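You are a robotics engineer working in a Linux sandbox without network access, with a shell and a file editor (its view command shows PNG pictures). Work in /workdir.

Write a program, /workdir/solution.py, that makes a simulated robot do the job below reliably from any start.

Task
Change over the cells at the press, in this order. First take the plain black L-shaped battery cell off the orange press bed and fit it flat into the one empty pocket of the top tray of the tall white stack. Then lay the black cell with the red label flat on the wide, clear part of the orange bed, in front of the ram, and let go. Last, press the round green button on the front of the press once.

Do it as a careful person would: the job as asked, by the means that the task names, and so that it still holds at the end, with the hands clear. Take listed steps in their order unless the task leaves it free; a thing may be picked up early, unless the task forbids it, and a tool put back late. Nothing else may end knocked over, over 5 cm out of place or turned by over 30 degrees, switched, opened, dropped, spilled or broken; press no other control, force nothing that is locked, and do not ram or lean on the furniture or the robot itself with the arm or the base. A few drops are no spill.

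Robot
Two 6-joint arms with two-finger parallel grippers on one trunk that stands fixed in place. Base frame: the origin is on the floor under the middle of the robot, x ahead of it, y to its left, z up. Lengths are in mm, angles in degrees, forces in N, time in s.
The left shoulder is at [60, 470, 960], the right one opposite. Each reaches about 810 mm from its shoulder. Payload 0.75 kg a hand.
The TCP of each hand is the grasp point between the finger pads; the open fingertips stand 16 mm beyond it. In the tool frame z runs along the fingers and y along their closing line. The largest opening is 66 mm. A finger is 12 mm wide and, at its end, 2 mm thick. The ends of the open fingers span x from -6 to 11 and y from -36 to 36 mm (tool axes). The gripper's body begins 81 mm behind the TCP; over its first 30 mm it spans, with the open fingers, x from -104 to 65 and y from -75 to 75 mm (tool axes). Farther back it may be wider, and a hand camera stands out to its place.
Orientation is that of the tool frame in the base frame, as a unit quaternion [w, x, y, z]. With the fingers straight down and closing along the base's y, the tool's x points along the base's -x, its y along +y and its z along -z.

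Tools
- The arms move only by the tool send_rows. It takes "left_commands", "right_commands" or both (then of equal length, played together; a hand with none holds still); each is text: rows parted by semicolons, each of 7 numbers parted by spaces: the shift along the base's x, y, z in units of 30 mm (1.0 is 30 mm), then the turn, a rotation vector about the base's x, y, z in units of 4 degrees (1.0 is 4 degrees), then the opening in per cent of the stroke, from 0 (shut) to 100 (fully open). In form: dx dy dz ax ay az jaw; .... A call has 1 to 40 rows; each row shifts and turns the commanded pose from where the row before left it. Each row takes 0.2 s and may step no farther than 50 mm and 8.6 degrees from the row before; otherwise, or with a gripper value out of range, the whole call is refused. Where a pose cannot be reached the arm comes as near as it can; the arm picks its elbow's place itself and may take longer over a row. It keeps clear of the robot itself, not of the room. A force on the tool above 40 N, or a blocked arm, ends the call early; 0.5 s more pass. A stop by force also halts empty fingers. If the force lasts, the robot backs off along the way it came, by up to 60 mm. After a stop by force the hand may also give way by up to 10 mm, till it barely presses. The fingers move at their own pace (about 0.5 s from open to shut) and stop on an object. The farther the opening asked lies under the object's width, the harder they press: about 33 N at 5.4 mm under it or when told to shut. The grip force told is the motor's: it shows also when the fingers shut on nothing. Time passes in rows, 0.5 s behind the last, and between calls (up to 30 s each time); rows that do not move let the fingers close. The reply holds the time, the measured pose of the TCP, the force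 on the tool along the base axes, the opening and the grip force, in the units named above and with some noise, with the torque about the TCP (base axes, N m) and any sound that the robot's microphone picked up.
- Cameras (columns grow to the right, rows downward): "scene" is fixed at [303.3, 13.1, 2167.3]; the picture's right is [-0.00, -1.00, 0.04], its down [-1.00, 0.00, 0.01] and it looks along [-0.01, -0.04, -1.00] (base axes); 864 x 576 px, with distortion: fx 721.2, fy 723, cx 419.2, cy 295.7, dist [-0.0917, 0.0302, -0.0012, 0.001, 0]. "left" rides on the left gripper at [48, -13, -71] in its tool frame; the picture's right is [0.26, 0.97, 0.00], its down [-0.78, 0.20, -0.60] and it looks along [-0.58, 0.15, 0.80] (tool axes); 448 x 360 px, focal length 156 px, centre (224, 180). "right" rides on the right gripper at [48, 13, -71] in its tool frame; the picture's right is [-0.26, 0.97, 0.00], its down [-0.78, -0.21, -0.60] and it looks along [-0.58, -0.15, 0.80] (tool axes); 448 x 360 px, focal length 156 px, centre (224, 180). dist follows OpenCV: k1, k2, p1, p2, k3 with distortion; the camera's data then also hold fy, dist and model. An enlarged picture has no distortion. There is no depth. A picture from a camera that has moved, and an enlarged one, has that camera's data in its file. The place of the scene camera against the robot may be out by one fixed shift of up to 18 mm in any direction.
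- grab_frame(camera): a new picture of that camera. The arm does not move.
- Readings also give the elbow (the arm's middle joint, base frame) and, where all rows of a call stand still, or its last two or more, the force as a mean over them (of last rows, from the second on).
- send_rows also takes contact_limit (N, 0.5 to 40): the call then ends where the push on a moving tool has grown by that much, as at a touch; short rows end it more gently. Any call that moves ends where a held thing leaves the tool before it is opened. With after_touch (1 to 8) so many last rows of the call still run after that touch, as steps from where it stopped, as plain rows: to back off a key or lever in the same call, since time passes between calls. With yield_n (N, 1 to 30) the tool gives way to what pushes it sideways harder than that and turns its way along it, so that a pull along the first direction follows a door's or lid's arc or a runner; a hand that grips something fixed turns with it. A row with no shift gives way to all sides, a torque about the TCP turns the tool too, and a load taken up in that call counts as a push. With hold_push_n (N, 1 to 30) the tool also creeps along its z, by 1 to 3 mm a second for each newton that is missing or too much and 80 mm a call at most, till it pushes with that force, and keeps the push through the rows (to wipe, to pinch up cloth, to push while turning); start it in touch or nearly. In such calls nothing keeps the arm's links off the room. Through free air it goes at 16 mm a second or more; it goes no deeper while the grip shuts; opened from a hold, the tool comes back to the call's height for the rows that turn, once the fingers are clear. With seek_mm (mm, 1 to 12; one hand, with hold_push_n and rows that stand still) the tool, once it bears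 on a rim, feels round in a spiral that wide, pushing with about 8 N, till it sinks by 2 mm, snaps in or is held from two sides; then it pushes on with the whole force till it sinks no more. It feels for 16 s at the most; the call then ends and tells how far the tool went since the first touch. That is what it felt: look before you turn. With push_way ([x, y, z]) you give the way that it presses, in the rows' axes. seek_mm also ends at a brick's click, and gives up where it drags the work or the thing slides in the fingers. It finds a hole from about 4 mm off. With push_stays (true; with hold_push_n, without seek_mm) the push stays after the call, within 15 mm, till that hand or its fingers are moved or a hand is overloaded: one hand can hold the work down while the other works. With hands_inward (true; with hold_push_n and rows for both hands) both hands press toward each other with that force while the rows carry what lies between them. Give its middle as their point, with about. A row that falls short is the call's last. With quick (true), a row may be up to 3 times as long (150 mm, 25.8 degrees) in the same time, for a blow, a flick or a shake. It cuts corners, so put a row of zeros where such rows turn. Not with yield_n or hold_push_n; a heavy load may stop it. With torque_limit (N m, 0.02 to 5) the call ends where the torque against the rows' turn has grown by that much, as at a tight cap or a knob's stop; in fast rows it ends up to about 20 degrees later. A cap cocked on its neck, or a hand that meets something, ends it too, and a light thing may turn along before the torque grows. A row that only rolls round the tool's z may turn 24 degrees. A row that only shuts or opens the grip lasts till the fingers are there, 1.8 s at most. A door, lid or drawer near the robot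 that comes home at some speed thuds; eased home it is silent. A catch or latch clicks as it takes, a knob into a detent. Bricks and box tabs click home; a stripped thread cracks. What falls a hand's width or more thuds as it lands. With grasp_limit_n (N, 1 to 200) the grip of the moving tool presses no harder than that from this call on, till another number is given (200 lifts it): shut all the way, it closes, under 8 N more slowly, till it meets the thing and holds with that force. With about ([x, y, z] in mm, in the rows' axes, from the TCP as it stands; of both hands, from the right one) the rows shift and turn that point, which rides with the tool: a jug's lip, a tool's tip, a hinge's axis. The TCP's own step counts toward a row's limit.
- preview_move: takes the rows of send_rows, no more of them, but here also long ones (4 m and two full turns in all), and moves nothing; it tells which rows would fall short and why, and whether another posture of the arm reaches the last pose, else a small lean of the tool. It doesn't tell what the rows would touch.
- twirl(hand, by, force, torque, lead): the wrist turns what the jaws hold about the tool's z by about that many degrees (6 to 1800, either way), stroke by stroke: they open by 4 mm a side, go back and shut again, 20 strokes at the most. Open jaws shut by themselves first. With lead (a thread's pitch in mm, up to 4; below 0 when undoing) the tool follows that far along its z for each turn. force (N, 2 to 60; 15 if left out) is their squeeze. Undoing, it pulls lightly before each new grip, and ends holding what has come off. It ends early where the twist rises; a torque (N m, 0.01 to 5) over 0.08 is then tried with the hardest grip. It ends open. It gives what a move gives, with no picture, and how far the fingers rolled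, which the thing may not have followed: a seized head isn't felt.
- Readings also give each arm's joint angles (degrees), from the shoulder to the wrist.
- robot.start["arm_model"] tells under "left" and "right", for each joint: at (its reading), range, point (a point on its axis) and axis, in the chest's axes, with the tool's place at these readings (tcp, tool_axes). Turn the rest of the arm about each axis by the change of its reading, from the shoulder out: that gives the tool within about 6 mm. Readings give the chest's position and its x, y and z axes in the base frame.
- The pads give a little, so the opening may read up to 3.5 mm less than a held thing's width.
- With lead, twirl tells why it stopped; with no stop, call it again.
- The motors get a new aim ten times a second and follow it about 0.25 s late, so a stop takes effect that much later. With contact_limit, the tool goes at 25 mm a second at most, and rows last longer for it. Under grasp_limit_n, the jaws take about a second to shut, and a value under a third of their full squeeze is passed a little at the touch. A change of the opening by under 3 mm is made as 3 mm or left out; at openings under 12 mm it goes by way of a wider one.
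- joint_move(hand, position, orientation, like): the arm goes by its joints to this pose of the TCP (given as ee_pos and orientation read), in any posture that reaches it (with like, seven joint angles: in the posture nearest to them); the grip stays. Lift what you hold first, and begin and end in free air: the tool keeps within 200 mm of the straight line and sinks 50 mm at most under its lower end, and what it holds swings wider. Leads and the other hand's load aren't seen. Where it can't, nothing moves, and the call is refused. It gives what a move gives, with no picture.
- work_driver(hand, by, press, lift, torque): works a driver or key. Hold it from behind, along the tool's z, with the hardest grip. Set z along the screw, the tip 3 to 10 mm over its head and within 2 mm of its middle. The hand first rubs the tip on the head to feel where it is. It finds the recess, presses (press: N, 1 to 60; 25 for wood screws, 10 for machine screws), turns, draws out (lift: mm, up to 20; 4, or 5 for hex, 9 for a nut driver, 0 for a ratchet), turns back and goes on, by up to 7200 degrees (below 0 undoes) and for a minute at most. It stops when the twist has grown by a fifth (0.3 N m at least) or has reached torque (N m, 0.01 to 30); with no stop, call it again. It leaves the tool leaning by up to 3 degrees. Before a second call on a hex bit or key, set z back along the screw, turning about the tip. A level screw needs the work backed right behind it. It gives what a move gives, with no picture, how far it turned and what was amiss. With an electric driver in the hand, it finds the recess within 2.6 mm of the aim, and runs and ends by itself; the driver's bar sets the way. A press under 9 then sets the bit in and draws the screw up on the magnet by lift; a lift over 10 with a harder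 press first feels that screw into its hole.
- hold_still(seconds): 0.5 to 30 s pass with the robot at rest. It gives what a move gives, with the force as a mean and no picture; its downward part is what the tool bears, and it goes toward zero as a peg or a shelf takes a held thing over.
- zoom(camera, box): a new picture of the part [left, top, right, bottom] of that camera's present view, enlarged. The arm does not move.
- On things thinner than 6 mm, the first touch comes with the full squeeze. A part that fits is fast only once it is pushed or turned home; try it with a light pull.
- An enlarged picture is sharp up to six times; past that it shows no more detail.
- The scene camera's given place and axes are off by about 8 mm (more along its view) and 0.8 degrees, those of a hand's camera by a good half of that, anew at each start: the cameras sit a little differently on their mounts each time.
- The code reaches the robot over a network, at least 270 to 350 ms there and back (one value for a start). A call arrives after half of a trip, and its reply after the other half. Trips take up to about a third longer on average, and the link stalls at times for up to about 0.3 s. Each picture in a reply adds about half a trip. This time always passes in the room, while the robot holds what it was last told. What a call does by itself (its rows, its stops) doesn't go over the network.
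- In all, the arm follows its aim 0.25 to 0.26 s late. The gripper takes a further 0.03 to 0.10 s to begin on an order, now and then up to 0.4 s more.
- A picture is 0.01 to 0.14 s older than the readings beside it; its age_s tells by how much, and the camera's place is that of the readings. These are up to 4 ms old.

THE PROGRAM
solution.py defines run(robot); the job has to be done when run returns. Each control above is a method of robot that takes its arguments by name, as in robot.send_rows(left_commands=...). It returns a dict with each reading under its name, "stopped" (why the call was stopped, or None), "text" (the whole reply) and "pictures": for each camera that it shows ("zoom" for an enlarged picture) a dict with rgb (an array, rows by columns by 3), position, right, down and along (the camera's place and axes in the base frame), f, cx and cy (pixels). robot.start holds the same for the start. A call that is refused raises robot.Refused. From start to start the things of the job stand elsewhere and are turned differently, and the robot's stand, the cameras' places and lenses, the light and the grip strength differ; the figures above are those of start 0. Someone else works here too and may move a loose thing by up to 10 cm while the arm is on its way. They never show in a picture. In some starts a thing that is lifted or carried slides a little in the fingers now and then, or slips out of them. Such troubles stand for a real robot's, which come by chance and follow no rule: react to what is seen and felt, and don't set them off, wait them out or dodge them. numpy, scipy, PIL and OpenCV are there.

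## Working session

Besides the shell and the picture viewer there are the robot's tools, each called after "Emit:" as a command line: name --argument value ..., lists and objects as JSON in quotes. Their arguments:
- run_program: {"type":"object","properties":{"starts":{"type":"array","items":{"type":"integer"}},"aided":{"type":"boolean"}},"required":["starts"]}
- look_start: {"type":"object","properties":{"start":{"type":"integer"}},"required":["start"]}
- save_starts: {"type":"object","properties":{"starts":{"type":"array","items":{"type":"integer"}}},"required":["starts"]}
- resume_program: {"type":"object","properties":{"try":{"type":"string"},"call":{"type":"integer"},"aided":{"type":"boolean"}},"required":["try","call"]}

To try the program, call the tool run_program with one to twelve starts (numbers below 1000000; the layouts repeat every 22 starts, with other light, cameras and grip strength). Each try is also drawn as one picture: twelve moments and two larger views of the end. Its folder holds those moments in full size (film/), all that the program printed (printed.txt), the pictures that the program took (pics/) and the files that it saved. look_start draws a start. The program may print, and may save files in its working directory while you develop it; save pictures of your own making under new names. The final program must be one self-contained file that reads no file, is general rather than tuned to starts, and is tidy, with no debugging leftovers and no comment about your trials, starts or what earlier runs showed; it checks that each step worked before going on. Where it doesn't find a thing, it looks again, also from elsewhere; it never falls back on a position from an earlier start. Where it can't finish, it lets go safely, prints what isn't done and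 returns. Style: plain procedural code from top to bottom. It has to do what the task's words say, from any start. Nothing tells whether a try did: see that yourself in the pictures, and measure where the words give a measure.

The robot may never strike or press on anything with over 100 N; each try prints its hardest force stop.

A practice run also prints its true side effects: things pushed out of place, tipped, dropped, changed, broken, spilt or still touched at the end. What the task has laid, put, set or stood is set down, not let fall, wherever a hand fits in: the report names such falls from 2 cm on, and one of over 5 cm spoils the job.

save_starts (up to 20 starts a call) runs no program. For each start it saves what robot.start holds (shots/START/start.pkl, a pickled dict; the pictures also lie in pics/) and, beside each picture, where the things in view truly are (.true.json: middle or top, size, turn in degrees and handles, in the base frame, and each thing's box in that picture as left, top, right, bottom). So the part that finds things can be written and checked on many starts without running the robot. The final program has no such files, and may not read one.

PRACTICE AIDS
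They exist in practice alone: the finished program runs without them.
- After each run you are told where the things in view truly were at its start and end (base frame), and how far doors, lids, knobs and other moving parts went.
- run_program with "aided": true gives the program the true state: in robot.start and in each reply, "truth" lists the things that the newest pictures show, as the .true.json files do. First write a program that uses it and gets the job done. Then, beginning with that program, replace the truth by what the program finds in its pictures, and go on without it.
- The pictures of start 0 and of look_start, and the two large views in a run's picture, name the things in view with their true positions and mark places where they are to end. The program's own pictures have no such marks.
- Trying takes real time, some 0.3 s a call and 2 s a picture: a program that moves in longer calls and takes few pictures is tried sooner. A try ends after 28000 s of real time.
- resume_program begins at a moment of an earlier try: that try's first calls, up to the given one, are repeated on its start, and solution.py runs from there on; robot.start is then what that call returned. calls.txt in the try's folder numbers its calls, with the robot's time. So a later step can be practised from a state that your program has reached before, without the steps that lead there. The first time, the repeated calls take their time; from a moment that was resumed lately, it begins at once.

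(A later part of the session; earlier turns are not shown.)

```bash
cd /workdir; cat src/10_head.py src/20_arm.py src/60_button.py src/70_run.py
```

```text
"""Cell changeover at the press.

The left hand moves the plain cell from the press bed into the empty tray pocket, the right
hand lays the red-label cell on the bed and then presses the green button once.

The scene camera finds the things roughly. The arms' readings are some degrees off, so each
hand then measures its own place by fitting known outlines in its camera's pictures.
Poses are 4 x 4 matrices; lengths are in mm and angles in degrees.
"""
import cv2
import numpy as np
from numpy.linalg import inv, norm
from scipy.optimize import least_squares
from scipy.spatial.transform import Rotation

# Heights of the surfaces that a cell can lie on, and the area in which things are sought.
LEVEL = {"bed": 875.0, "tray": 860.0, "bench": 760.0}
WORK_MIDDLE = [420.0, 0.0]
WORK_REACH = 520.0

# A cell, seen from above in its own frame: x along the long arm, the tabs toward +y.
CELL = np.array([[10.4, 28.7], [10.4, 5.6], [-49, 5.6], [-49, -30.5], [49, -30.5], [49, 28.7]])
CELL_RIMS = (1.9, 3.5)
CELL_HULL = np.array([[x, y, z] for x, y in [(-49, -31), (49, -31), (49, 44), (11, 44), (-49, 6)]
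                      for z in (0, 5)])
LABEL = np.array([[x, y, 4] for x in range(-28, -1, 2) for y in range(-19, -6, 2)])
BARE_FACE = LABEL + [42, 0, 0]
GRIP_POINT = np.array([0.0, -12.5, 1.5])
GRIP_WIDTH = 36.0

# The tray's pockets about its middle, turned like the cells in them.
POCKETS = np.array([[x, y, 0.0] for x in (-62, 62) for y in (-99, 0, 99)])
STACK_BOX = ([-132, -165, -100], [132, 165, 7])

# The press, in a frame on the middle of its bed's top, x toward the ram.
BED = np.array([[-68, -117], [68, -117], [68, 117], [-68, 117], [-68, -117]])
BED_THICK = 10.0
CLEAR_SPOT = np.array([0.0, 48.0, 0.0])
CLEAR_REACH = 62.0
PRESS_BOXES = [([74, -123, -115], [170, 123, 131]), ([96, -30, 131], [170, 60, 190]),
               ([-46, -57, 0], [68, -19, 15]), ([-68, -117, -65], [74, 117, 0]),
               ([-77, -130, -115], [74, 130, -63])]

# The green button on the press. In its own frame x points up and z out of its face;
# the stroke counter is given in that frame, and so is the lean of the hand that presses it.
BUTTON = np.array([-61.0, -60.0, -39.0])
BUTTON_RADIUS = 10.9
COUNTER = ([-14, 72, -6], [14, 134, -6])
BUTTON_LEAN = -28

# The hand, in its tool frame. Finger points are for the +y finger with the jaws shut.
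STROKE = 66.0
TIP = np.array([3.0, 0.0, 16.0])
TIP_HALF_WIDTH = 4.9
FINGER_EDGES = [([8.2, 2.8, 14.5], [12.3, 11.8, -6], [1, 1, 0], 14),
                ([5.9, 0, 16], [0.1, 0, 16], [0, -1, 1], 8),
                ([-2.6, 0.15, 14], [-12.7, 2.95, -14], [-1, -1, 0], 14)]
FINGER_HULL = np.array([[7.9, 0, 16], [7.9, 2.1, 16], [-1.9, 0, 16], [-1.9, 2.1, 16], [16, 0, -27],
                        [18, 34, -32], [-18, 0, -27], [-18, 30, -27], [22, 36, -62], [22, 0, -62],
                        [-24, 0, -62], [-24, 36, -62]])
HAND_BOXES = [([-24, -75, -100], [24, 75, -81]), ([-104, -23, -128], [-60, 23, -83]),
              ([38, -27, -95], [66, 27, -68]), ([-22, -69, -81], [22, 69, -30]),
              ([-35, -35, -200], [35, 35, -100])]
HAND_POINTS = np.array([[x, y, z] for a, b in HAND_BOXES for x in np.linspace(a[0], b[0], 3)
                        for y in np.linspace(a[1], b[1], 7) for z in np.linspace(a[2], b[2], 3)])

# The arm: which of the seven readings are joints, how far each joint's command has to lead
# it before it moves, and the least bend of the elbow at which the arm still steers well.
JOINTS = [0, 1, 3, 4, 5, 6]
FRICTION_LEAD = np.array([0.17, 1.05, 0.42, 0.1, 0.18, 0.1])
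LEAST_ELBOW = 36.0
EASING = (0.45, 0.75, 0.92, 1.0)

# The longest shift of one row: in free air, onto the button, and off it without a bounce.
FULL_PACE = 48.0
PRESS_PACE = 1.2
RELEASE_PACE = 0.6

# How high over a surface the hand travels, and how far before the button it lines up.
HOVER = 35.0
STANDOFF = 18.0


# ---------------------------------------------------------------- poses

def pose(shift=(0, 0, 0), turn=(0, 0, 0)):
    """The pose with this position and this rotation vector."""
    result = np.eye(4)
    result[:3, :3] = Rotation.from_rotvec(turn, degrees=True).as_matrix()
    result[:3, 3] = shift
    return result


def apply(frame, points):
    return np.asarray(points, float) @ frame[:3, :3].T + frame[:3, 3]


def difference(start, end):
    """The shift and the rotation vector, in base axes, that lead from one pose to another."""
    turn = Rotation.from_matrix(end[:3, :3] @ start[:3, :3].T).as_rotvec(degrees=True)
    return np.concatenate([end[:3, 3] - start[:3, 3], turn])


def displaced(frame, change):
    """The pose shifted and turned about its own origin, in base axes."""
    result = pose(frame[:3, 3] + change[:3], change[3:])
    result[:3, :3] = result[:3, :3] @ frame[:3, :3]
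    return result


def raised(frame, height):
    return pose([0, 0, height]) @ frame


def yawed(frame, angle):
    return displaced(frame, [0, 0, 0, 0, 0, angle])


def heading(frame):
    """How far a pose is turned about the vertical, told by its y axis."""
    return np.degrees(np.arctan2(-frame[0, 1], frame[1, 1]))


def hand_pose(tip, yaw, lean=0.0):
    """Fingers down with their tips at a point. At yaw 0 the camera is on the robot's side;
    a positive lean tips the hand about its closing line toward the camera's side."""
    return pose(tip, [0, 0, yaw]) @ pose(turn=[0, 180 - lean, 0]) @ pose(-TIP)


# ---------------------------------------------------------------- arms

def make_arm(robot, hand, obstacles):
    """All that is known of one arm. 'error' leads from its read pose to its true one."""
    start = robot.start
    model = start["arm_model"][hand]
    chest = np.eye(4)
    chest[:3, :3] = np.transpose(start["chest axes"])
    chest[:3, 3] = start["chest position"]
    axes = np.array(model["axis"])[JOINTS] @ chest[:3, :3].T
    arm = {"robot": robot, "hand": hand, "reply": start, "side": 1 if hand == "left" else -1,
           "axes": axes / norm(axes, axis=1, keepdims=True),
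           "pivots": apply(chest, np.array(model["point"])[JOINTS]),
           "zero": np.array(model["at"])[JOINTS], "range": np.array(model["range"])[JOINTS],
           "lead": np.zeros(6), "error": np.zeros(6), "opening": STROKE, "calibrated": False,
           "obstacles": obstacles, "sounds": ""}
    arm["home"] = read_pose(arm)
    arm["mount"] = inv(arm["home"]) @ camera_pose(start["pictures"][hand])
    return arm


def reading(arm, name):
    return np.array(arm["reply"][f"{arm['hand']}_{name}"], float)


def read_pose(arm):
    result = pose(reading(arm, "ee_pos"))
    result[:3, :3] = Rotation.from_quat(np.roll(reading(arm, "orientation"), -1)).as_matrix()
    return result


def true_pose(arm):
    return displaced(read_pose(arm), arm["error"])


def bearing(arm, point):
    """The direction in which a point lies from the arm's shoulder."""
    return np.degrees(np.arctan2(point[1] - arm["pivots"][0, 1], point[0] - arm["pivots"][0, 0]))


def forward(arm, angles):
    """The tool's pose at these joint angles, and its change per degree of each joint."""
    turns = Rotation.from_rotvec(arm["axes"] * (angles - arm["zero"])[:, None], degrees=True)
    frame, axes, pivots = np.eye(4), [], []
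    for axis, pivot, turn in zip(arm["axes"], arm["pivots"], turns.as_matrix()):
        axes.append(frame[:3, :3] @ axis)
        pivots.append(apply(frame, pivot))
        joint = np.eye(4)
        joint[:3, :3], joint[:3, 3] = turn, pivot - turn @ pivot
        frame = frame @ joint
    frame = frame @ arm["home"]
    sweep = np.radians(np.cross(axes, frame[:3, 3] - pivots))
    return frame, np.hstack([sweep, axes]).T


def solve(arm, goal, angles):
    """Joint angles, near the given ones, that bring the read pose as near the goal as can be."""
    low, high = arm["range"].T + [[3], [-3]]
    low[2], low[5], high[5] = LEAST_ELBOW - 15, -np.inf, np.inf
    for _ in range(15):
        frame, rates = forward(arm, angles)
        change = np.linalg.lstsq(rates, difference(frame, goal), rcond=1e-4)[0]
        last, angles = angles, np.clip(angles + change / max(1, abs(change).max() / 30), low, high)
        if abs(angles - last).max() < 0.02:
            break
    return angles


def joints(arm):
    return solve(arm, read_pose(arm), reading(arm, "joint angles")[JOINTS])


def posture(arm, goal):
    """The joint angles for a true pose, elbow up and with the wrist's roll within a half turn."""
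    goal = displaced(goal, -arm["error"])
    waist = -arm["side"] * bearing(arm, goal[:3, 3])
    angles = solve(arm, goal, np.array([waist, 20, 80, 0, 80, waist + arm["side"] * heading(goal)]))
    angles[5] = (angles[5] + 180) % 360 - 180
    return angles


def within_reach(arm, goal):
    """The pose, drawn toward the shoulder as far as the arm's length demands."""
    way = (arm["pivots"][0] - goal[:3, 3]) * [1, 1, 0]
    for _ in range(25):
        if posture(arm, goal)[2] >= LEAST_ELBOW:
            break
        goal = pose(8 * way / norm(way)) @ goal
    return goal


def trace(arm, goals):
    """The joint angles along straight lines through true poses. The hand turns about the
    vertical, so that what it holds stays level, and the way round that the wrist allows."""
    here, path = read_pose(arm), [joints(arm)]
    for goal in goals:
        end = displaced(goal, -arm["error"])
        travel = posture(arm, goal) - path[-1]
        yaw = heading(end) - heading(here)
        yaw += 360 * round((arm["side"] * (travel[5] - travel[0]) - yaw) / 360)
        change = difference(here, yawed(end, -yaw))
        count = int(max(norm(change[:3]) / 25, (norm(change[3:]) + abs(yaw)) / 7)) + 1
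        for part in np.arange(1, count + 1) / count:
            path.append(solve(arm, yawed(displaced(here, part * change), part * yaw), path[-1]))
        here = end
    return path


def send(arm, steps, pace=FULL_PACE):
    """Play steps (shift and rotation vector); returns why the robot stopped, or None."""
    rows = []
    for change in steps:
        count = int(max(norm(change[:3]) / pace, norm(change[3:]) / 8.4)) + 1
        numbers = [*change[:3] / count / 30, *change[3:] / count / 4, 100 * arm["opening"] / STROKE]
        rows += [" ".join(f"{number:.4f}" for number in numbers)] * count
    for first in range(0, len(rows), 40):
        commands = {arm["hand"] + "_commands": ";".join(rows[first:first + 40])}
        try:
            arm["reply"] = arm["robot"].send_rows(**commands)
        except arm["robot"].Refused as refusal:
            return f"refused: {refusal}"
        arm["sounds"] += " ".join(line for line in arm["reply"]["text"].split("\n") if "heard" in line)
        if arm["reply"]["stopped"]:
            return arm["reply"]["stopped"]
    return None


def move(arm, *goals, touch=False, pace=FULL_PACE):
    """Go through true poses, leading each joint by its friction; returns why it stopped, or None.
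    With 'touch' the last pose may lie behind a surface, on which the hand then rests."""
    path, lead = trace(arm, goals), arm["lead"]
    path[-1:] = [path[-2] + part * (path[-1] - path[-2]) for part in EASING]
    aims = [forward(arm, path[0] + lead)[0]]
    for last, angles in zip(path, path[1:]):
        lead = np.clip(lead + 20 * (angles - last), -FRICTION_LEAD, FRICTION_LEAD)
        aims.append(forward(arm, angles + lead)[0])
    stopped = send(arm, [difference(*pair) for pair in zip(aims, aims[1:])] + [np.zeros(6)] * 2, pace)
    reached = joints(arm)
    arm["lead"] = lead + path[-1] - reached
    if stopped:
        arm["lead"] = np.zeros(6)
    elif not touch:
        stuck = np.clip(arm["lead"], -FRICTION_LEAD, FRICTION_LEAD)
        arm["lead"] = np.where(abs(reached - path[0]) > 0.3, lead, stuck)
    return stopped


def clearance(arm, tool):
    """The least distance between the hand's body and the obstacles found so far."""
    least = np.inf
    for frame, low, high in arm["obstacles"]:
        points = apply(inv(frame) @ tool, HAND_POINTS)
        gap = np.maximum(low - points, points - high)
        least = min(least, (norm(np.maximum(gap, 0), axis=1) + np.minimum(gap.max(1), 0)).min())
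    return least


def strain(arm, angles):
    """0 for an easy posture; it grows near obstacles and near the limits of the joints."""
    tool = displaced(forward(arm, angles)[0], arm["error"])
    return (max(0, 12 - clearance(arm, tool)) ** 2 / 4 + max(0, LEAST_ELBOW + 8 - angles[2]) ** 2 / 8
            + max(0, abs(angles[5]) - 155) ** 2 / 8)


def travel(arm, goal):
    """Go up, across and down to a pose, turning at the end of the way that has more room."""
    here, best = true_pose(arm), None
    for rise in (0, 40, 80):
        top = max(here[2, 3], goal[2, 3]) + rise
        start, end = raised(here, top - here[2, 3]), raised(goal, top - goal[2, 3])
        for place, turn in ((end, start), (start, end)):
            corner = turn.copy()
            corner[:3, 3] = place[:3, 3]
            goals = [within_reach(arm, point) for point in (start, corner, end)] + [goal]
            cost = max(strain(arm, angles) for angles in trace(arm, goals)) + rise / 20
            if best is None or cost < best[0]:
                best = cost, goals
        if best[0] < rise / 20 + 2:
            break
    return move(arm, *best[1])


def set_opening(arm, opening):
    arm["opening"] = opening
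    send(arm, [np.zeros(6)] * 3)


def holding(arm):
    return arm["opening"] < GRIP_WIDTH and abs(reading(arm, "grip_width") - GRIP_WIDTH + 1.5) < 5


def park(arm):
    """Lift the hand and take it out to its side, clear of the work and of the scene camera's view."""
    here, rest = true_pose(arm), hand_pose([330, 540 * arm["side"], 1060], 0)
    if norm(here[:3, 3] - rest[:3, 3]) > 60:
        lifted = within_reach(arm, raised(here, max(0, 1000 - here[2, 3])))
        move(arm, lifted, pose(rest[:3, 3] - lifted[:3, 3]) @ lifted, rest)


# ---------------------------------------------------------------- the button

def look_at(arm, points):
    """An enlarged picture of the hand's camera round points in the room."""
    eye = true_pose(arm) @ arm["mount"]
    picture = take(arm["robot"], arm["hand"], apply(inv(eye), points))
    picture["eye"] = eye
    return picture


def measure_button(arm, guess):
    """The pose of the green disc near a guess, or None."""
    picture = look_at(arm, apply(guess, [[x, y, 0] for x in (-42, 42) for y in (-42, 42)]))
    outward = np.array([[np.cos(angle), np.sin(angle), 0] for angle in np.radians(range(0, 360, 8))])
    rim = BUTTON_RADIUS * outward
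    rough, score = search(picture, "button", [(rim[:, :2], 1, -1)], guess, 30, 0)
    rough[:3, :3] = guess[:3, :3]
    edges = rim, rim, np.cross([0, 0, 1], outward), outward
    face, share, _ = fit(picture, -contrast(picture, "button"), edges, rough, [3, 3, 3, 0.3, 0.3, 0.1])
    return face if score > 0.4 and share > 0.6 else None


def read_counter(arm, face):
    """Which parts of the press's stroke counter are lit, at two pixels a millimetre."""
    low, high = COUNTER
    x, y = np.meshgrid(np.arange(low[0], high[0], 0.5), np.arange(low[1], high[1], 0.5), indexing="ij")
    points = apply(face, np.dstack([x, y, 0 * x + low[2]]))
    picture = look_at(arm, points.reshape(-1, 3))
    red = sample(picture["rgb"], pixels(picture, apply(inv(picture["eye"]), points)))[..., 0]
    return (red > max(120, 0.75 * np.percentile(red, 98))).astype(np.uint8)


def counter_changed(before, after):
    """Whether a digit has changed, however the two views are laid on each other."""
    def unmatched(first, second):
        return int(np.sum(first > cv2.dilate(second, np.ones((3, 3), np.uint8))))

    shifted = [np.roll(after, (x, y), (0, 1)) for x in range(-6, 7) for y in range(-8, 9)]
    least = min(unmatched(before, other) + unmatched(other, before) for other in shifted)
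    return min(before.sum(), after.sum()) > 100 and least > 15


def before_button(face, distance):
    """The hand with the leading corner of its fingertips this far before the button's middle."""
    lean = np.radians(abs(BUTTON_LEAN))
    corner = TIP_HALF_WIDTH * np.array([np.cos(lean), 0, -np.sin(lean)])
    return face @ hand_pose([0, 0, distance] - corner, 0, BUTTON_LEAN)


def face_button(arm, face):
    """Line the open fingers up before the button; returns its pose, or None."""
    for step in range(6):
        move(arm, before_button(face, STANDOFF))
        face = measure_button(arm, face)
        if face is None:
            break
        if norm(difference(true_pose(arm), before_button(face, STANDOFF))[:3]) < 1.5 + step / 2:
            break
    return face


def press_button(arm, bed):
    """Press the green button, and a second time only if the press neither clicked nor counted."""
    expected = bed["pose"] @ pose(BUTTON, [0, -90, 0])
    travel(arm, before_button(expected, 70))
    for distance in (35, 50, 25):
        move(arm, before_button(expected, distance))
        face = measure_button(arm, expected)
        if face is not None:
            break
    done = False
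    for depth in (6, 9, 12):
        face = None if face is None else face_button(arm, face)
        if face is None:
            break
        set_opening(arm, 0)
        count, arm["sounds"] = read_counter(arm, face), ""
        move(arm, before_button(face, -depth), touch=True, pace=PRESS_PACE)
        move(arm, before_button(face, 5), pace=RELEASE_PACE)
        move(arm, before_button(face, STANDOFF))
        done = counter_changed(count, read_counter(arm, face)) or "click" in arm["sounds"]
        set_opening(arm, STROKE)
        if done:
            break
    move(arm, before_button(expected, 70))
    return done


# ---------------------------------------------------------------- the job

def change_over(left, right, obstacles):
    """Do the three steps in their order; returns what is not done, or None."""
    park(left)
    park(right)
    bed = survey(left, find_bed)
    if not bed:
        return "all three steps, as the press bed was not found"
    obstacles += [(bed["pose"], *box) for box in PRESS_BOXES]
    tray = survey(left, find_tray)
    tray = tray and visit_tray(left, tray)
    if not tray:
        return "all three steps, as the empty pocket was not found"
    obstacles.append((tray["pose"], *STACK_BOX))
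    bench = {"name": "bench", "pose": work_area("bench"), "reach": WORK_REACH}

    pocket = tray["pose"] @ pose(tray["pocket"])
    calibrate_camera(left, tray, pocket[:3, 3])
    if not transfer(left, False, [bed, tray, bench], tray, [pocket], lies_in_pocket):
        return "all three steps, as the plain cell could not be brought into its pocket"
    park(left)

    spot = bed["pose"] @ pose(CLEAR_SPOT)
    spots = [yawed(spot, yaw) for yaw in (-90, 0, 180, 90)]
    if not visit_bed(right, bed):
        return "the red-label cell and the button, as the right hand did not find the bed"
    calibrate_camera(right, bed, spot[:3, 3])
    if not transfer(right, True, [bench, bed], bed, spots, lies_on_bed):
        return "the red-label cell and the button, as the cell could not be laid on the bed"

    if not press_button(right, bed):
        return "the green button, as it was not found or the press did not answer to it"
    return None


def run(robot):
    obstacles = []
    left, right = make_arm(robot, "left", obstacles), make_arm(robot, "right", obstacles)
    missing = change_over(left, right, obstacles)
    park(left)
    park(right)
    print(f"Not done: {missing}." if missing else "Done.")
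```

View /workdir/v/a.png

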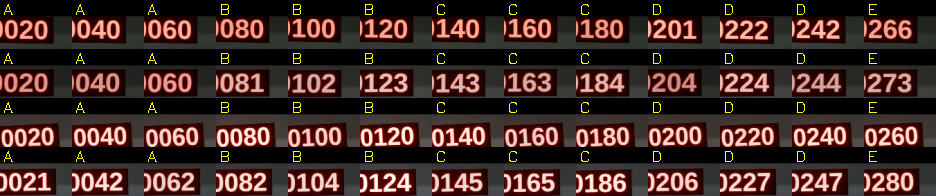

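```bash
cd /workdir; tail -5 solution.py; cat dev/build.py; cat src/30_vis.py src/40_find.py
```

```text
            elif out == 'now': move(arm, before_button(f, 20))
            else: _snap(arm, f, 45)
            if k % 20 == 19: _shot(arm, face, v + ('-%d' % silent if silent else '')); silent = 0
    _pk.dump(_SHOTS, open('shots.pkl', 'wb'))
    return None
import glob,sys
src=''.join(open(f).read() for f in sorted(glob.glob('/workdir/src/*.py')))
src=src.rstrip('\n')+'\n'
open('/workdir/dev/core.py','w').write(src)
extra=''.join('\n\n'+open(f).read() for f in sys.argv[1:])
open('/workdir/solution.py','w').write(src+extra)
# ---------------------------------------------------------------- pictures

def camera_pose(picture):
    result = pose(picture["position"])
    axes = np.transpose([picture["right"], picture["down"], picture["along"]])
    result[:3, :3] = Rotation.from_matrix(axes).as_matrix()
    return result


def pixels(picture, points):
    """Where points, given in the camera's frame, show in the picture."""
    middle = np.array([picture["cx"], picture["cy"]]) - 0.5
    return points[..., :2] / np.maximum(points[..., 2:], 1.0) * picture["f"] + middle


def sample(image, places, outside=None):
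    places = np.clip(places, -1e4, 1e4).astype(np.float32)
    border = cv2.BORDER_REPLICATE if outside is None else cv2.BORDER_CONSTANT
    return cv2.remap(image, places[..., 0], places[..., 1], cv2.INTER_LINEAR,
                     borderMode=border, borderValue=outside or 0)


def take(robot, camera, points=None):
    """A picture without distortion, enlarged round points given in the camera's frame.
    Its 'eye' is the camera's pose and its 'clear' marks the pixels that are not hidden."""
    whole = robot.start["pictures"][camera]
    size = np.array(whole["rgb"].shape[1::-1])
    corner, span = np.zeros(2), size
    if points is not None:
        places = np.clip(pixels(whole, points), 0, size)
        low, high = places.min(0), places.max(0)
        span = size * np.clip(((high - low) / size).max(), 0.2, 1)
        corner = np.clip((low + high - span) / 2, 0, size - span)
    box = [int(round(edge)) for edge in (*corner, *(corner + span))]
    picture = dict(robot.zoom(camera=camera, box=box)["pictures"]["zoom"])
    picture["eye"] = camera_pose(picture)
    picture["clear"] = np.ones(picture["rgb"].shape[:2], np.float32)
    return picture


def hide(picture, points, margin):
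    """Leave out the part of a picture that a body covers, given by its corners in the room."""
    corners = pixels(picture, apply(inv(picture["eye"]), points)).clip(-2e4, 2e4).astype(np.int32)
    picture["clear"] = picture["clear"].copy()
    hull = cv2.convexHull(corners)
    cv2.fillConvexPoly(picture["clear"], hull, 0)
    cv2.polylines(picture["clear"], [hull], True, 0, int(2 * picture["f"] * np.radians(margin)) + 1)


def look_down(robot):
    """The scene camera's picture of the work area."""
    area = [[WORK_MIDDLE[0] + x, WORK_MIDDLE[1] + y, LEVEL["bench"]]
            for x in (-WORK_REACH / 2, WORK_REACH / 2) for y in (-WORK_REACH, WORK_REACH)]
    return take(robot, "scene", apply(inv(camera_pose(robot.start["pictures"]["scene"])), area))


def look(arm):
    """A picture of the hand's camera, with the fingers left out."""
    picture, tool = take(arm["robot"], arm["hand"]), true_pose(arm)
    picture["eye"] = tool @ arm["mount"]
    finger = FINGER_HULL + [0, reading(arm, "grip_width") / 2, 0]
    for side in (-1, 1):
        hide(picture, apply(tool, finger * [1, side, 1]), 1.3 if arm["calibrated"] else 4.5)
    return picture


def contrast(picture, ground):
    """An image in which that ground is bright and a black thing on it is dark."""
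    red, green, blue = cv2.split(picture["rgb"].astype(np.float32))
    if ground == "bed":
        return red - blue
    if ground in ("bench", "button"):
        return 3 * np.maximum(green - (red + blue) / 2, -12)
    return 100 * np.log((red + green + blue) / 3 + 10)


def unlikeness(picture, cell):
    """An image that is dark where the picture has the colour of this cell, whatever lies round it."""
    rgb = picture["rgb"].astype(np.float32)
    face = sample(rgb, pixels(picture, apply(inv(picture["eye"]) @ cell, BARE_FACE))[None])[0]
    return norm(rgb - np.median(face, axis=0), axis=2)


def ground_map(picture, ground):
    """+1 where the picture shows that ground's colour, -1 where it shows something else."""
    red, green, blue = cv2.split(cv2.GaussianBlur(picture["rgb"].astype(np.float32), (0, 0), 1))
    white = np.minimum(np.minimum(red, green), blue)
    greenness = (green - np.maximum(red, blue)) / (green + 10)
    shares = {"bed": ((red - blue) / (red + 20) - 0.28) / 0.08,
              "tray": (white / np.percentile(white, 97) - 0.52) / 0.08,
              "bench": (greenness - 0.03) / 0.05, "button": (greenness - 0.3) / 0.08}
    shares["any"] = np.max([shares["bed"], shares["tray"], shares["bench"]], axis=0)
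    return np.clip(shares[ground], -1, 1) * picture["clear"]


def search(picture, ground, shapes, place, reach, turn):
    """Match flat shapes in the plane of 'place', within a reach and a turn of it. Each shape
    is an outline with what is expected inside and round it: the ground (+) or not (-).
    Returns the best pose and its score, which is 1 for a whole and perfect match."""
    grain = 2.0 if reach < 150 else 3.0
    half = int((max(norm(shape[0], axis=1).max() for shape in shapes) + 12) / grain)
    cells = int(reach / grain)
    x, y = np.meshgrid(*[np.arange(-cells - half, cells + half + 1) * grain] * 2)
    places = pixels(picture, apply(inv(picture["eye"]) @ place, np.dstack([x, y, 0 * x])))
    view = sample(ground_map(picture, ground), places, outside=0.0)
    pattern = np.zeros((2 * half + 1,) * 2, np.float32)
    for corners, inside, around in shapes:
        inner = np.zeros(pattern.shape, np.uint8)
        cv2.fillPoly(inner, [np.round((corners / grain + half) * 16).astype(np.int32)], 1, shift=4)
        ring = (cv2.distanceTransform(1 - inner, cv2.DIST_L2, 3) * grain <= 10) & (inner == 0)
        pattern += (inside * (inner / inner.sum()) + around * ring / ring.sum()) / 2 / len(shapes)

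    def match(yaw):
        turned = cv2.warpAffine(pattern, cv2.getRotationMatrix2D((half, half), -yaw, 1), pattern.shape)
        scores = cv2.matchTemplate(view, turned, cv2.TM_CCORR)
        row, column = np.unravel_index(scores.argmax(), scores.shape)
        return float(scores.max()), (column - cells) * grain, (row - cells) * grain, yaw

    rough = max(match(float(yaw)) for yaw in range(-turn, turn + 1, 5))
    score, x, y, yaw = max(match(rough[3] + step) for step in range(-2, 3))
    return place @ pose([x, y, 0], [0, 0, yaw]), score


def outline(shape, low, high, offsets=((0, 0, 0),)):
    """Edge points of slabs: their lower and upper rim, the way along them and the way outward."""
    points, ways = [], []
    for start, end in zip(shape, shape[1:]):
        length = norm(end - start)
        for along in np.arange(3.5, length - 3, 2.5):
            points.append([*(start + (end - start) * along / length), 0])
            ways.append([*(end - start) / length, 0])
    points = np.vstack([np.add(points, offset) for offset in offsets])
    ways = np.tile(ways, (len(offsets), 1))
    return points + [0, 0, low], points + [0, 0, high], ways, np.cross(ways, [0, 0, 1])


def finger_edges(opening):
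    points, ways, outward = [], [], []
    for mirror in ([1, -1, 1], [1, 1, 1]):
        for start, end, out, count in FINGER_EDGES:
            points += list((np.linspace(start, end, count) + [0, opening / 2, 0]) * mirror)
            ways += [np.subtract(end, start) * mirror / norm(np.subtract(end, start))] * count
            outward += [np.multiply(out, mirror)] * count
    return np.array(points), np.array(points), np.array(ways), np.array(outward)


def find_steps(image, places, normals, reach):
    """The strongest rise of the image along each normal: how far off it lies, and its height."""
    offsets = np.arange(-reach - 1.5, reach + 1.6, 0.5)
    lines = places[:, None] + offsets[:, None] * normals[:, None]
    sideways = (normals[:, ::-1] * [1, -1])[:, None]
    profile = np.mean([sample(image, lines + k * sideways) for k in (-2, -1, 0, 1, 2)], axis=0)
    rise = profile[:, 4:] - profile[:, :-4]
    peak = rise[:, 1:-1].argmax(axis=1) + 1
    before, top, after = (rise[np.arange(len(rise)), peak + k] for k in (-1, 0, 1))
    fine = np.clip((before - after) / np.minimum(before - 2 * top + after, -1e-6), -2, 2) / 4
    return offsets[2:-2][peak] + fine, top * (top >= np.maximum(before, after))


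def fit(picture, image, edges, guess, doubt):
    """Refine a thing's pose so that its edges lie on rises of the image. 'doubt' tells how far
    the guess may be off along and about the thing's axes. Returns the pose, the share of the
    visible edge points that agree with it, and their number."""
    low, high, ways, outward = edges
    start, doubt = inv(picture["eye"]) @ guess, np.array(doubt, float)
    change = np.zeros(6)
    for reach in (doubt[:3].max() + 2) * np.array([1, 0.7, 0.45, 0.3, 0.15, 0, 0]):
        frame = start @ pose(change[:3], change[3:])
        facing = np.sum((inv(frame)[:3, 3] - high) * outward, axis=1) > 0
        points = np.where(facing[:, None], low, high)
        places = pixels(picture, apply(frame, points))
        seen = sample(picture["clear"], places[None], outside=0.0)[0] > 0.99
        seen &= apply(frame, points)[:, 2] > 20
        if seen.sum() < 15:
            return guess, 0.0, 0
        points, places = points[seen], places[seen]
        normals = (pixels(picture, apply(frame, points + ways[seen])) - places)[:, ::-1] * [1, -1]
        away = pixels(picture, apply(frame, points + outward[seen])) - places
        normals *= (np.sign(np.sum(normals * away, axis=1)) / norm(normals, axis=1))[:, None]
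        scale = picture["f"] / np.median(apply(frame, points)[:, 2])
        span = max(2.5, reach * scale)
        offsets, heights = find_steps(image, places, normals, round(span))
        strong = heights > max(8, 0.25 * np.percentile(heights, 70))
        found = places + offsets[:, None] * normals
        noise = max(0.35, 0.15 * scale, (span - 2.5) / 4)

        def misses(trial):
            moved = pixels(picture, apply(start @ pose(trial[:3], trial[3:]), points))
            return np.sum((moved - found) * normals, axis=1)

        def cost(trial):
            gaps = misses(trial)[strong] / noise
            return np.concatenate([np.sign(gaps) * np.sqrt(np.log1p(gaps ** 2)) / 2, trial / doubt])

        change = least_squares(cost, change, x_scale=doubt, max_nfev=15).x
    agree = strong & (abs(misses(change)) < max(1.0, 0.5 * scale))
    return guess @ pose(change[:3], change[3:]), agree.mean(), int(agree.sum())


# ---------------------------------------------------------------- finding things

def work_area(ground, yaw=0):
    return pose([*WORK_MIDDLE, LEVEL[ground]], [0, 0, yaw])


def view_pose(arm, point, distance, lean=15):
    """The hand at a distance from a point, pointing at it from the shoulder's side."""
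    return within_reach(arm, hand_pose(point, bearing(arm, point), lean) @ pose([0, 0, -distance]))


def survey(arm, find, *details):
    """Seek a thing with the scene camera and, failing that, with the hand's from above."""
    park(arm)
    for across in (None, None, 300, 0, -150):
        if across is None:
            found = find(look_down(arm["robot"]), *details)
        else:
            move(arm, view_pose(arm, [WORK_MIDDLE[0], across * arm["side"], LEVEL["bed"]], 230))
            found = find(look(arm), *details)
        if found is not None:
            return found
    return None


def find_bed(picture):
    """The press bed as a ground: its name, its pose and what it looks like."""
    shapes = [(BED, 1, -1)]
    found, score = search(picture, "bed", shapes, work_area("bed"), WORK_REACH, 40)
    if score < 0.45:
        return None
    return {"name": "bed", "pose": found, "reach": 170, "slack": 3.0, "shapes": shapes,
            "colour": "any", "edges": outline(BED, -BED_THICK, 0)}


def match_tray(picture, place, reach):
    """The tray with five cells and an empty pocket, as a ground, with the score of the match."""
    trays = []
    for empty, pocket in enumerate(POCKETS):
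        filled = np.delete(POCKETS, empty, axis=0)
        shapes = [(CELL + other[:2], -1, 1) for other in filled] + [(CELL + pocket[:2], 2, 0)]
        found, score = search(picture, "tray", shapes, place, reach, 5)
        trays.append({"name": "tray", "pose": found, "reach": 160, "slack": 1.2, "shapes": shapes,
                      "edges": outline(CELL, *CELL_RIMS, filled), "filled": filled, "pocket": pocket,
                      "score": score})
    return max(trays, key=lambda tray: tray["score"])


def find_tray(picture):
    cell, _ = search(picture, "tray", [(CELL, -1, 1)], work_area("tray"), WORK_REACH, 180)
    tray = match_tray(picture, work_area("tray", heading(cell)), WORK_REACH)
    return tray if tray["score"] > 0.4 else None


def has_label(picture, cell):
    places = pixels(picture, apply(inv(picture["eye"]) @ cell, LABEL))
    red, green, blue = sample(picture["rgb"].astype(np.float32), places[None])[0].T
    return np.mean(red > 1.35 * np.maximum(green, blue) + 15) > 0.15


def search_cell(picture, ground, place, reach, turn):
    return search(picture, ground.get("colour", ground["name"]), [(CELL, -1, 1)], place, reach, turn)


def match_cell(picture, ground, labelled):
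    """The best match of a loose cell, with or without the label, on a ground."""
    picture = dict(picture)
    for pocket in ground.get("filled", []):
        hide(picture, apply(ground["pose"], CELL_HULL + pocket), 0)
    for _ in range(4):
        rough, score = search_cell(picture, ground, ground["pose"], ground["reach"], 180)
        if score < 0.35:
            break
        cell = measure_cell(picture, ground, rough, [6, 6, 6, 4, 4, 4])
        if cell is not None and has_label(picture, cell) == labelled:
            return cell, score
        hide(picture, apply(rough, CELL_HULL), 0)
    return None, 0.0


def find_cell(picture, grounds, labelled):
    """The ground on which the loose cell lies, and its rough pose."""
    matches = [(*match_cell(picture, ground, labelled), ground) for ground in grounds]
    cell, score, ground = max(matches, key=lambda match: match[1])
    return None if cell is None else (ground, cell)


def fix(arm, picture, ground, anew=False):
    """Correct the hand's error by where the bed or the tray shows in its picture. It is sought
    widely if asked for anew, or if it is not where it was expected."""
    if "edges" not in ground:
        return True
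    name, edges = ground["name"], ground["edges"]
    image = contrast(picture, name) * (-1 if name == "bed" else 1)
    fits = []
    for doubt in ([4, 4, 4, 2, 2, 2], [8, 8, 5, 3, 3, 3], [15, 15, 8, 3, 3, 3]):
        fits.append(fit(picture, image, edges, ground["pose"], doubt))
        if fits[-1][1] > 0.7:
            break
    anew = anew or max(share for _, share, _ in fits) < 0.5
    if anew:
        guess, _ = search(picture, name, ground["shapes"], ground["pose"], 70, 10)
        fits += [fit(picture, image, edges, guess @ pose(turn=tilt), [10, 10, 10, 4, 4, 4])
                 for tilt in ([0, 0, 0], [4, 0, 0], [-4, 0, 0], [0, 4, 0], [0, -4, 0])]
    seen, share, count = max(fits, key=lambda result: result[2])
    if share < 0.5 or count < (40 if anew else 25):
        return False
    arm["error"] = difference(read_pose(arm), ground["pose"] @ inv(seen) @ true_pose(arm))
    ground[arm["hand"]] = arm["error"]
    picture["eye"] = true_pose(arm) @ arm["mount"]
    return True


def recall(arm, ground):
    """Take up the hand's error that was last measured over a ground."""
    arm["error"] = ground.get(arm["hand"], arm["error"])


def measure_cell(picture, ground, guess, doubt):
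    """The exact pose of a cell that shows against a ground near the guess, or None."""
    edges = outline(CELL, *CELL_RIMS)
    cell, share, count = fit(picture, contrast(picture, ground["name"]), edges, guess, doubt)
    if share > 0.7 and count > 25:
        return cell
    cell, share, count = fit(picture, unlikeness(picture, guess), edges, guess, doubt)
    return cell if share > 0.7 and count > 25 else None


def calibrate_camera(arm, ground, spot):
    """Find where the camera sits on the hand from its view of the fingers over a bright spot."""
    fits = []
    for distance in (45, 35, 60):
        travel(arm, view_pose(arm, spot, distance) @ pose([distance / 2 + 10, 0, 0]))
        edges = finger_edges(reading(arm, "grip_width"))
        around = [[x, y, z] for x, z in ((22, 16), (-22, -18)) for y in (-55, 55)]
        picture = take(arm["robot"], arm["hand"], apply(inv(arm["mount"]), around))
        picture["eye"] = arm["mount"]
        image = contrast(picture, ground["name"])
        fits.append(fit(picture, image, edges, np.eye(4), [5, 5, 5, 0.5, 0.5, 0.5]))
        if fits[-1][1] > 0.6:
            break
    fingers, share, _ = max(fits, key=lambda result: result[1])
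    if share > 0.4:
        arm["error"] = ground[arm["hand"]] = difference(read_pose(arm), true_pose(arm) @ fingers)
        arm["mount"], arm["calibrated"] = inv(fingers) @ arm["mount"], True


def visit_bed(arm, bed):
    """Look at the bed from above and measure the hand's place by it."""
    for distance in (130, 170, 100):
        travel(arm, view_pose(arm, apply(bed["pose"], CLEAR_SPOT / 2), distance))
        if fix(arm, look(arm), bed, anew=True):
            return True
    return False


def visit_tray(arm, rough):
    """Look at the tray from above: which pocket is empty, and where the hand is over it."""
    for distance in (200, 240, 160):
        travel(arm, view_pose(arm, rough["pose"][:3, 3], distance, lean=5))
        picture = look(arm)
        tray = match_tray(picture, rough["pose"], 160)
        pitch = [np.ptp(POCKETS[:, 0]), np.ptp(POCKETS[:, 1]) / 2, 1]
        rows = np.round(apply(inv(rough["pose"]), tray["pose"][:3, 3]) / pitch)
        tray["pose"] = rough["pose"] @ pose(rows * pitch)
        if fix(arm, picture, tray, anew=True):
            check = match_tray(picture, tray["pose"], 6)
            if check["score"] > 0.6 and (check["pocket"] == tray["pocket"]).all():
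                return tray
    return None
```

```bash
cd /workdir; cat src/50_do.py
```

```text
# ---------------------------------------------------------------- moving a cell

def track_cell(picture, ground, guess):
    """The exact pose of a loose cell that still lies at or near the guess, or None."""
    cell = measure_cell(picture, ground, guess, [4, 4, 3, 2, 2, 2])
    if cell is None:
        rough, _ = search_cell(picture, ground, guess, 22, 10)
        cell = measure_cell(picture, ground, rough, [6, 6, 6, 4, 4, 4])
    return cell


def locate(arm, grounds, labelled, ground, guess):
    """Find the loose cell: at the guess, then near it, then anywhere.
    Returns its ground, its exact pose and the picture that shows it."""
    if guess is not None:
        picture = look(arm)
        cell = track_cell(picture, ground, guess) if fix(arm, picture, ground) else None
        if cell is not None:
            return ground, cell, picture
    for _ in range(3):
        if guess is None:
            ground, guess = survey(arm, find_cell, grounds, labelled) or (None, None)
        if guess is None:
            break
        recall(arm, ground)
        for distance in (110, 150):
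            travel(arm, view_pose(arm, guess[:3, 3], distance))
            picture = look(arm)
            if fix(arm, picture, ground, anew=True):
                cell, _ = match_cell(picture, ground, labelled)
                if cell is not None:
                    return ground, cell, picture
        guess = None
    return None, None, None


def plan_grip(arm, cell, targets, picture, ground, failed):
    """Choose how to hold the cell across its long arm, so that the hand has reach and room at
    both ends and the fingertips come down on free ground. Returns the cost, the hand's pose in
    the cell's frame, the opening to come down with, the target and the choice made."""
    free, plans = ground_map(picture, ground["name"]), []
    for flip in (0, 180):
        for lean in (0, 8, -8, 15, -15, 22, 28, -22):
            lift = TIP_HALF_WIDTH * abs(np.sin(np.radians(lean)))
            grip = hand_pose(GRIP_POINT + [0, 0, lift], flip, lean)
            arrival, target = min((strain(arm, posture(arm, raised(place, 10) @ grip)) + rank, rank)
                                  for rank, place in enumerate(targets))
            for aside in (0, -4.5, 4.5, -9, 9):
                opening = min(STROKE, GRIP_WIDTH + 12 + 2 * abs(aside))
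                tips = GRIP_POINT + [[x, aside + side * (opening / 2 + 1), 0]
                                     for x in (-5, 0, 5) for side in (-1, 1)]
                places = pixels(picture, apply(inv(picture["eye"]) @ cell, tips))
                blocked = np.mean(sample(free, places[None], outside=0.0) < -0.5)
                start, choice = pose([0, aside, 0]) @ grip, (flip, lean, aside)
                cost = (strain(arm, posture(arm, raised(cell, 10) @ start)) + arrival + 20 * blocked
                        + ((lean - 5) / 15) ** 2 + abs(aside) / 9 + 6 * failed.count(choice))
                plans.append((cost, start, opening, targets[target], choice))
    return min(plans, key=lambda plan: plan[0])


def pick(arm, cell, grip, opening, ground):
    """Bring the fingertips down on the ground beside the cell, grip it and lift it.
    Returns the cell's pose in the hand, or None with the hand empty and clear."""
    stopped = travel(arm, within_reach(arm, raised(cell @ grip, HOVER)))
    settled, stalled, depth = False, False, 0
    for _ in range(9):
        picture = look(arm)
        fix(arm, picture, ground)
        cell = track_cell(picture, ground, cell)
        if stopped or cell is None:
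            break
        along, across, above = apply(inv(cell), true_pose(arm)[:3, 3]) - grip[:3, 3]
        lined_up = abs(along) < 7 and abs(across) < 4
        settled = lined_up and above < (4 if stalled else -0.5)
        if settled:
            break
        depth = min(depth + 2, 7) if lined_up and above < 18 else 0
        arm["opening"], level = opening, read_pose(arm)[2, 3]
        stopped = move(arm, raised(cell @ grip, -depth or 10), touch=depth > 0)
        stalled = depth > 0 and level - read_pose(arm)[2, 3] < 0.5
    if settled:
        move(arm, true_pose(arm))
        held = inv(true_pose(arm)) @ cell @ pose([0, grip[1, 3] - GRIP_POINT[1], 0])
        set_opening(arm, 0)
        if holding(arm):
            move(arm, within_reach(arm, raised(true_pose(arm), HOVER)))
        if holding(arm):
            return held
    let_go(arm)
    return None


def let_go(arm):
    """Open a little where the hand is, lift it clear and open it fully."""
    if arm["opening"] < GRIP_WIDTH:
        set_opening(arm, GRIP_WIDTH + 4)
    move(arm, raised(true_pose(arm), 12), within_reach(arm, raised(true_pose(arm), HOVER)))
    set_opening(arm, STROKE)


def look_with_cell(arm, ground, held):
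    """Measure the hand's pose over the ground; returns the cell's pose in the hand."""
    picture, tool = look(arm), true_pose(arm)
    image, edges = contrast(picture, ground["name"]), outline(CELL, *CELL_RIMS)
    near, far = (fit(picture, image, edges, tool @ held, doubt)
                 for doubt in ([3, 1.5, 0.7, 1, 1.5, 1], [8, 1.5, 2, 1, 6, 1]))
    cell, share, count = far if far[1] > near[1] + 0.25 else near
    if share > 0.55 and count > 25:
        held = inv(tool) @ cell
    hide(picture, apply(tool @ held, CELL_HULL), 1.5)
    fix(arm, picture, ground)
    return held


def put(arm, held, target, ground):
    """Carry the cell over the target, line it up, set it down and let go.
    Returns False if it left the fingers before that."""
    recall(arm, ground)
    travel(arm, within_reach(arm, raised(target, HOVER) @ inv(held)))
    stalled = False
    for step in range(12):
        if not holding(arm):
            break
        held = look_with_cell(arm, ground, held)
        miss = difference(target, true_pose(arm) @ held)
        off = max(norm(miss[:2]), norm(miss[3:5]) / 2.5, abs(miss[5])) / ground["slack"] / (1 + step / 8)
        if miss[2] < (4.5 if stalled else 2.5) and off < 2:
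            break
        down, level = (miss[2] < 18 and off < 1) or step > 9, read_pose(arm)[2, 3]
        move(arm, raised(target, -1.5 if down else 12) @ inv(held), touch=down)
        stalled = down and level - read_pose(arm)[2, 3] < 0.5
    kept = holding(arm)
    let_go(arm)
    return kept


def lies_in_pocket(cell, pocket):
    corners = apply(inv(pocket) @ cell, np.c_[CELL, 0 * CELL[:, 0]])
    return abs(corners[:, :2] - CELL).max() < 5.5 and corners[:, 2].max() < 2.2


def lies_on_bed(cell, spot):
    corners = apply(inv(spot) @ cell, np.c_[CELL, 0 * CELL[:, 0]])
    return abs(corners[:, :2]).max() < CLEAR_REACH and corners[:, 2].max() < 4


def transfer(arm, labelled, grounds, goal, targets, lies_right):
    """Move a cell to one of the targets on the goal's ground, until it is seen to lie right."""
    ground, cell, failed = None, None, []
    for tries_left in range(12, -1, -1):
        ground, cell, picture = locate(arm, grounds, labelled, ground, cell)
        if cell is None:
            return False
        if ground is goal and lies_right(cell, targets[0]):
            return True
        cost, grip, opening, target, choice = plan_grip(arm, cell, targets, picture, ground, failed)
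        if cost > 60 or not tries_left:
            return False
        held = pick(arm, cell, grip, opening, ground)
        if held is None:
            failed.append(choice)
        else:
            ground, cell = (goal, target) if put(arm, held, target, goal) else (None, None)
```

```bash
cd /workdir; python3 dev/build.py; cmp solution.py dev/final_032.py && echo same; ls runs/036_start47 runs/032_start47; wc -l solution.py; cat dev/t29.py
```

```text
same
runs/032_start47:
calls.txt
film
film.png
pics
printed.txt
solution.py

runs/036_start47:
calls.txt
film
film.png
log.pkl
pics
printed.txt
shots.pkl
solution.py
trace.txt
995 solution.py
from util import *
import sys
ims=[];lab=[]
for d in sorted(sum([glob.glob(f'runs/{r}_*') for r in sys.argv[1:]],[]),key=lambda s:int(s.split('start')[-1])):
    if not open(d+'/printed.txt').read().startswith('Done'): continue
    z=sorted(glob.glob(d+'/pics/*_zoom.png'))[-2:]
    ims.append(np.vstack([np.ascontiguousarray(cv2.imread(p)[::-1,::-1,::-1][70:290]) for p in z])); lab.append(d.split('start')[-1])
grid(ims,min(len(ims),12),110,'v/a.png',lab)
```

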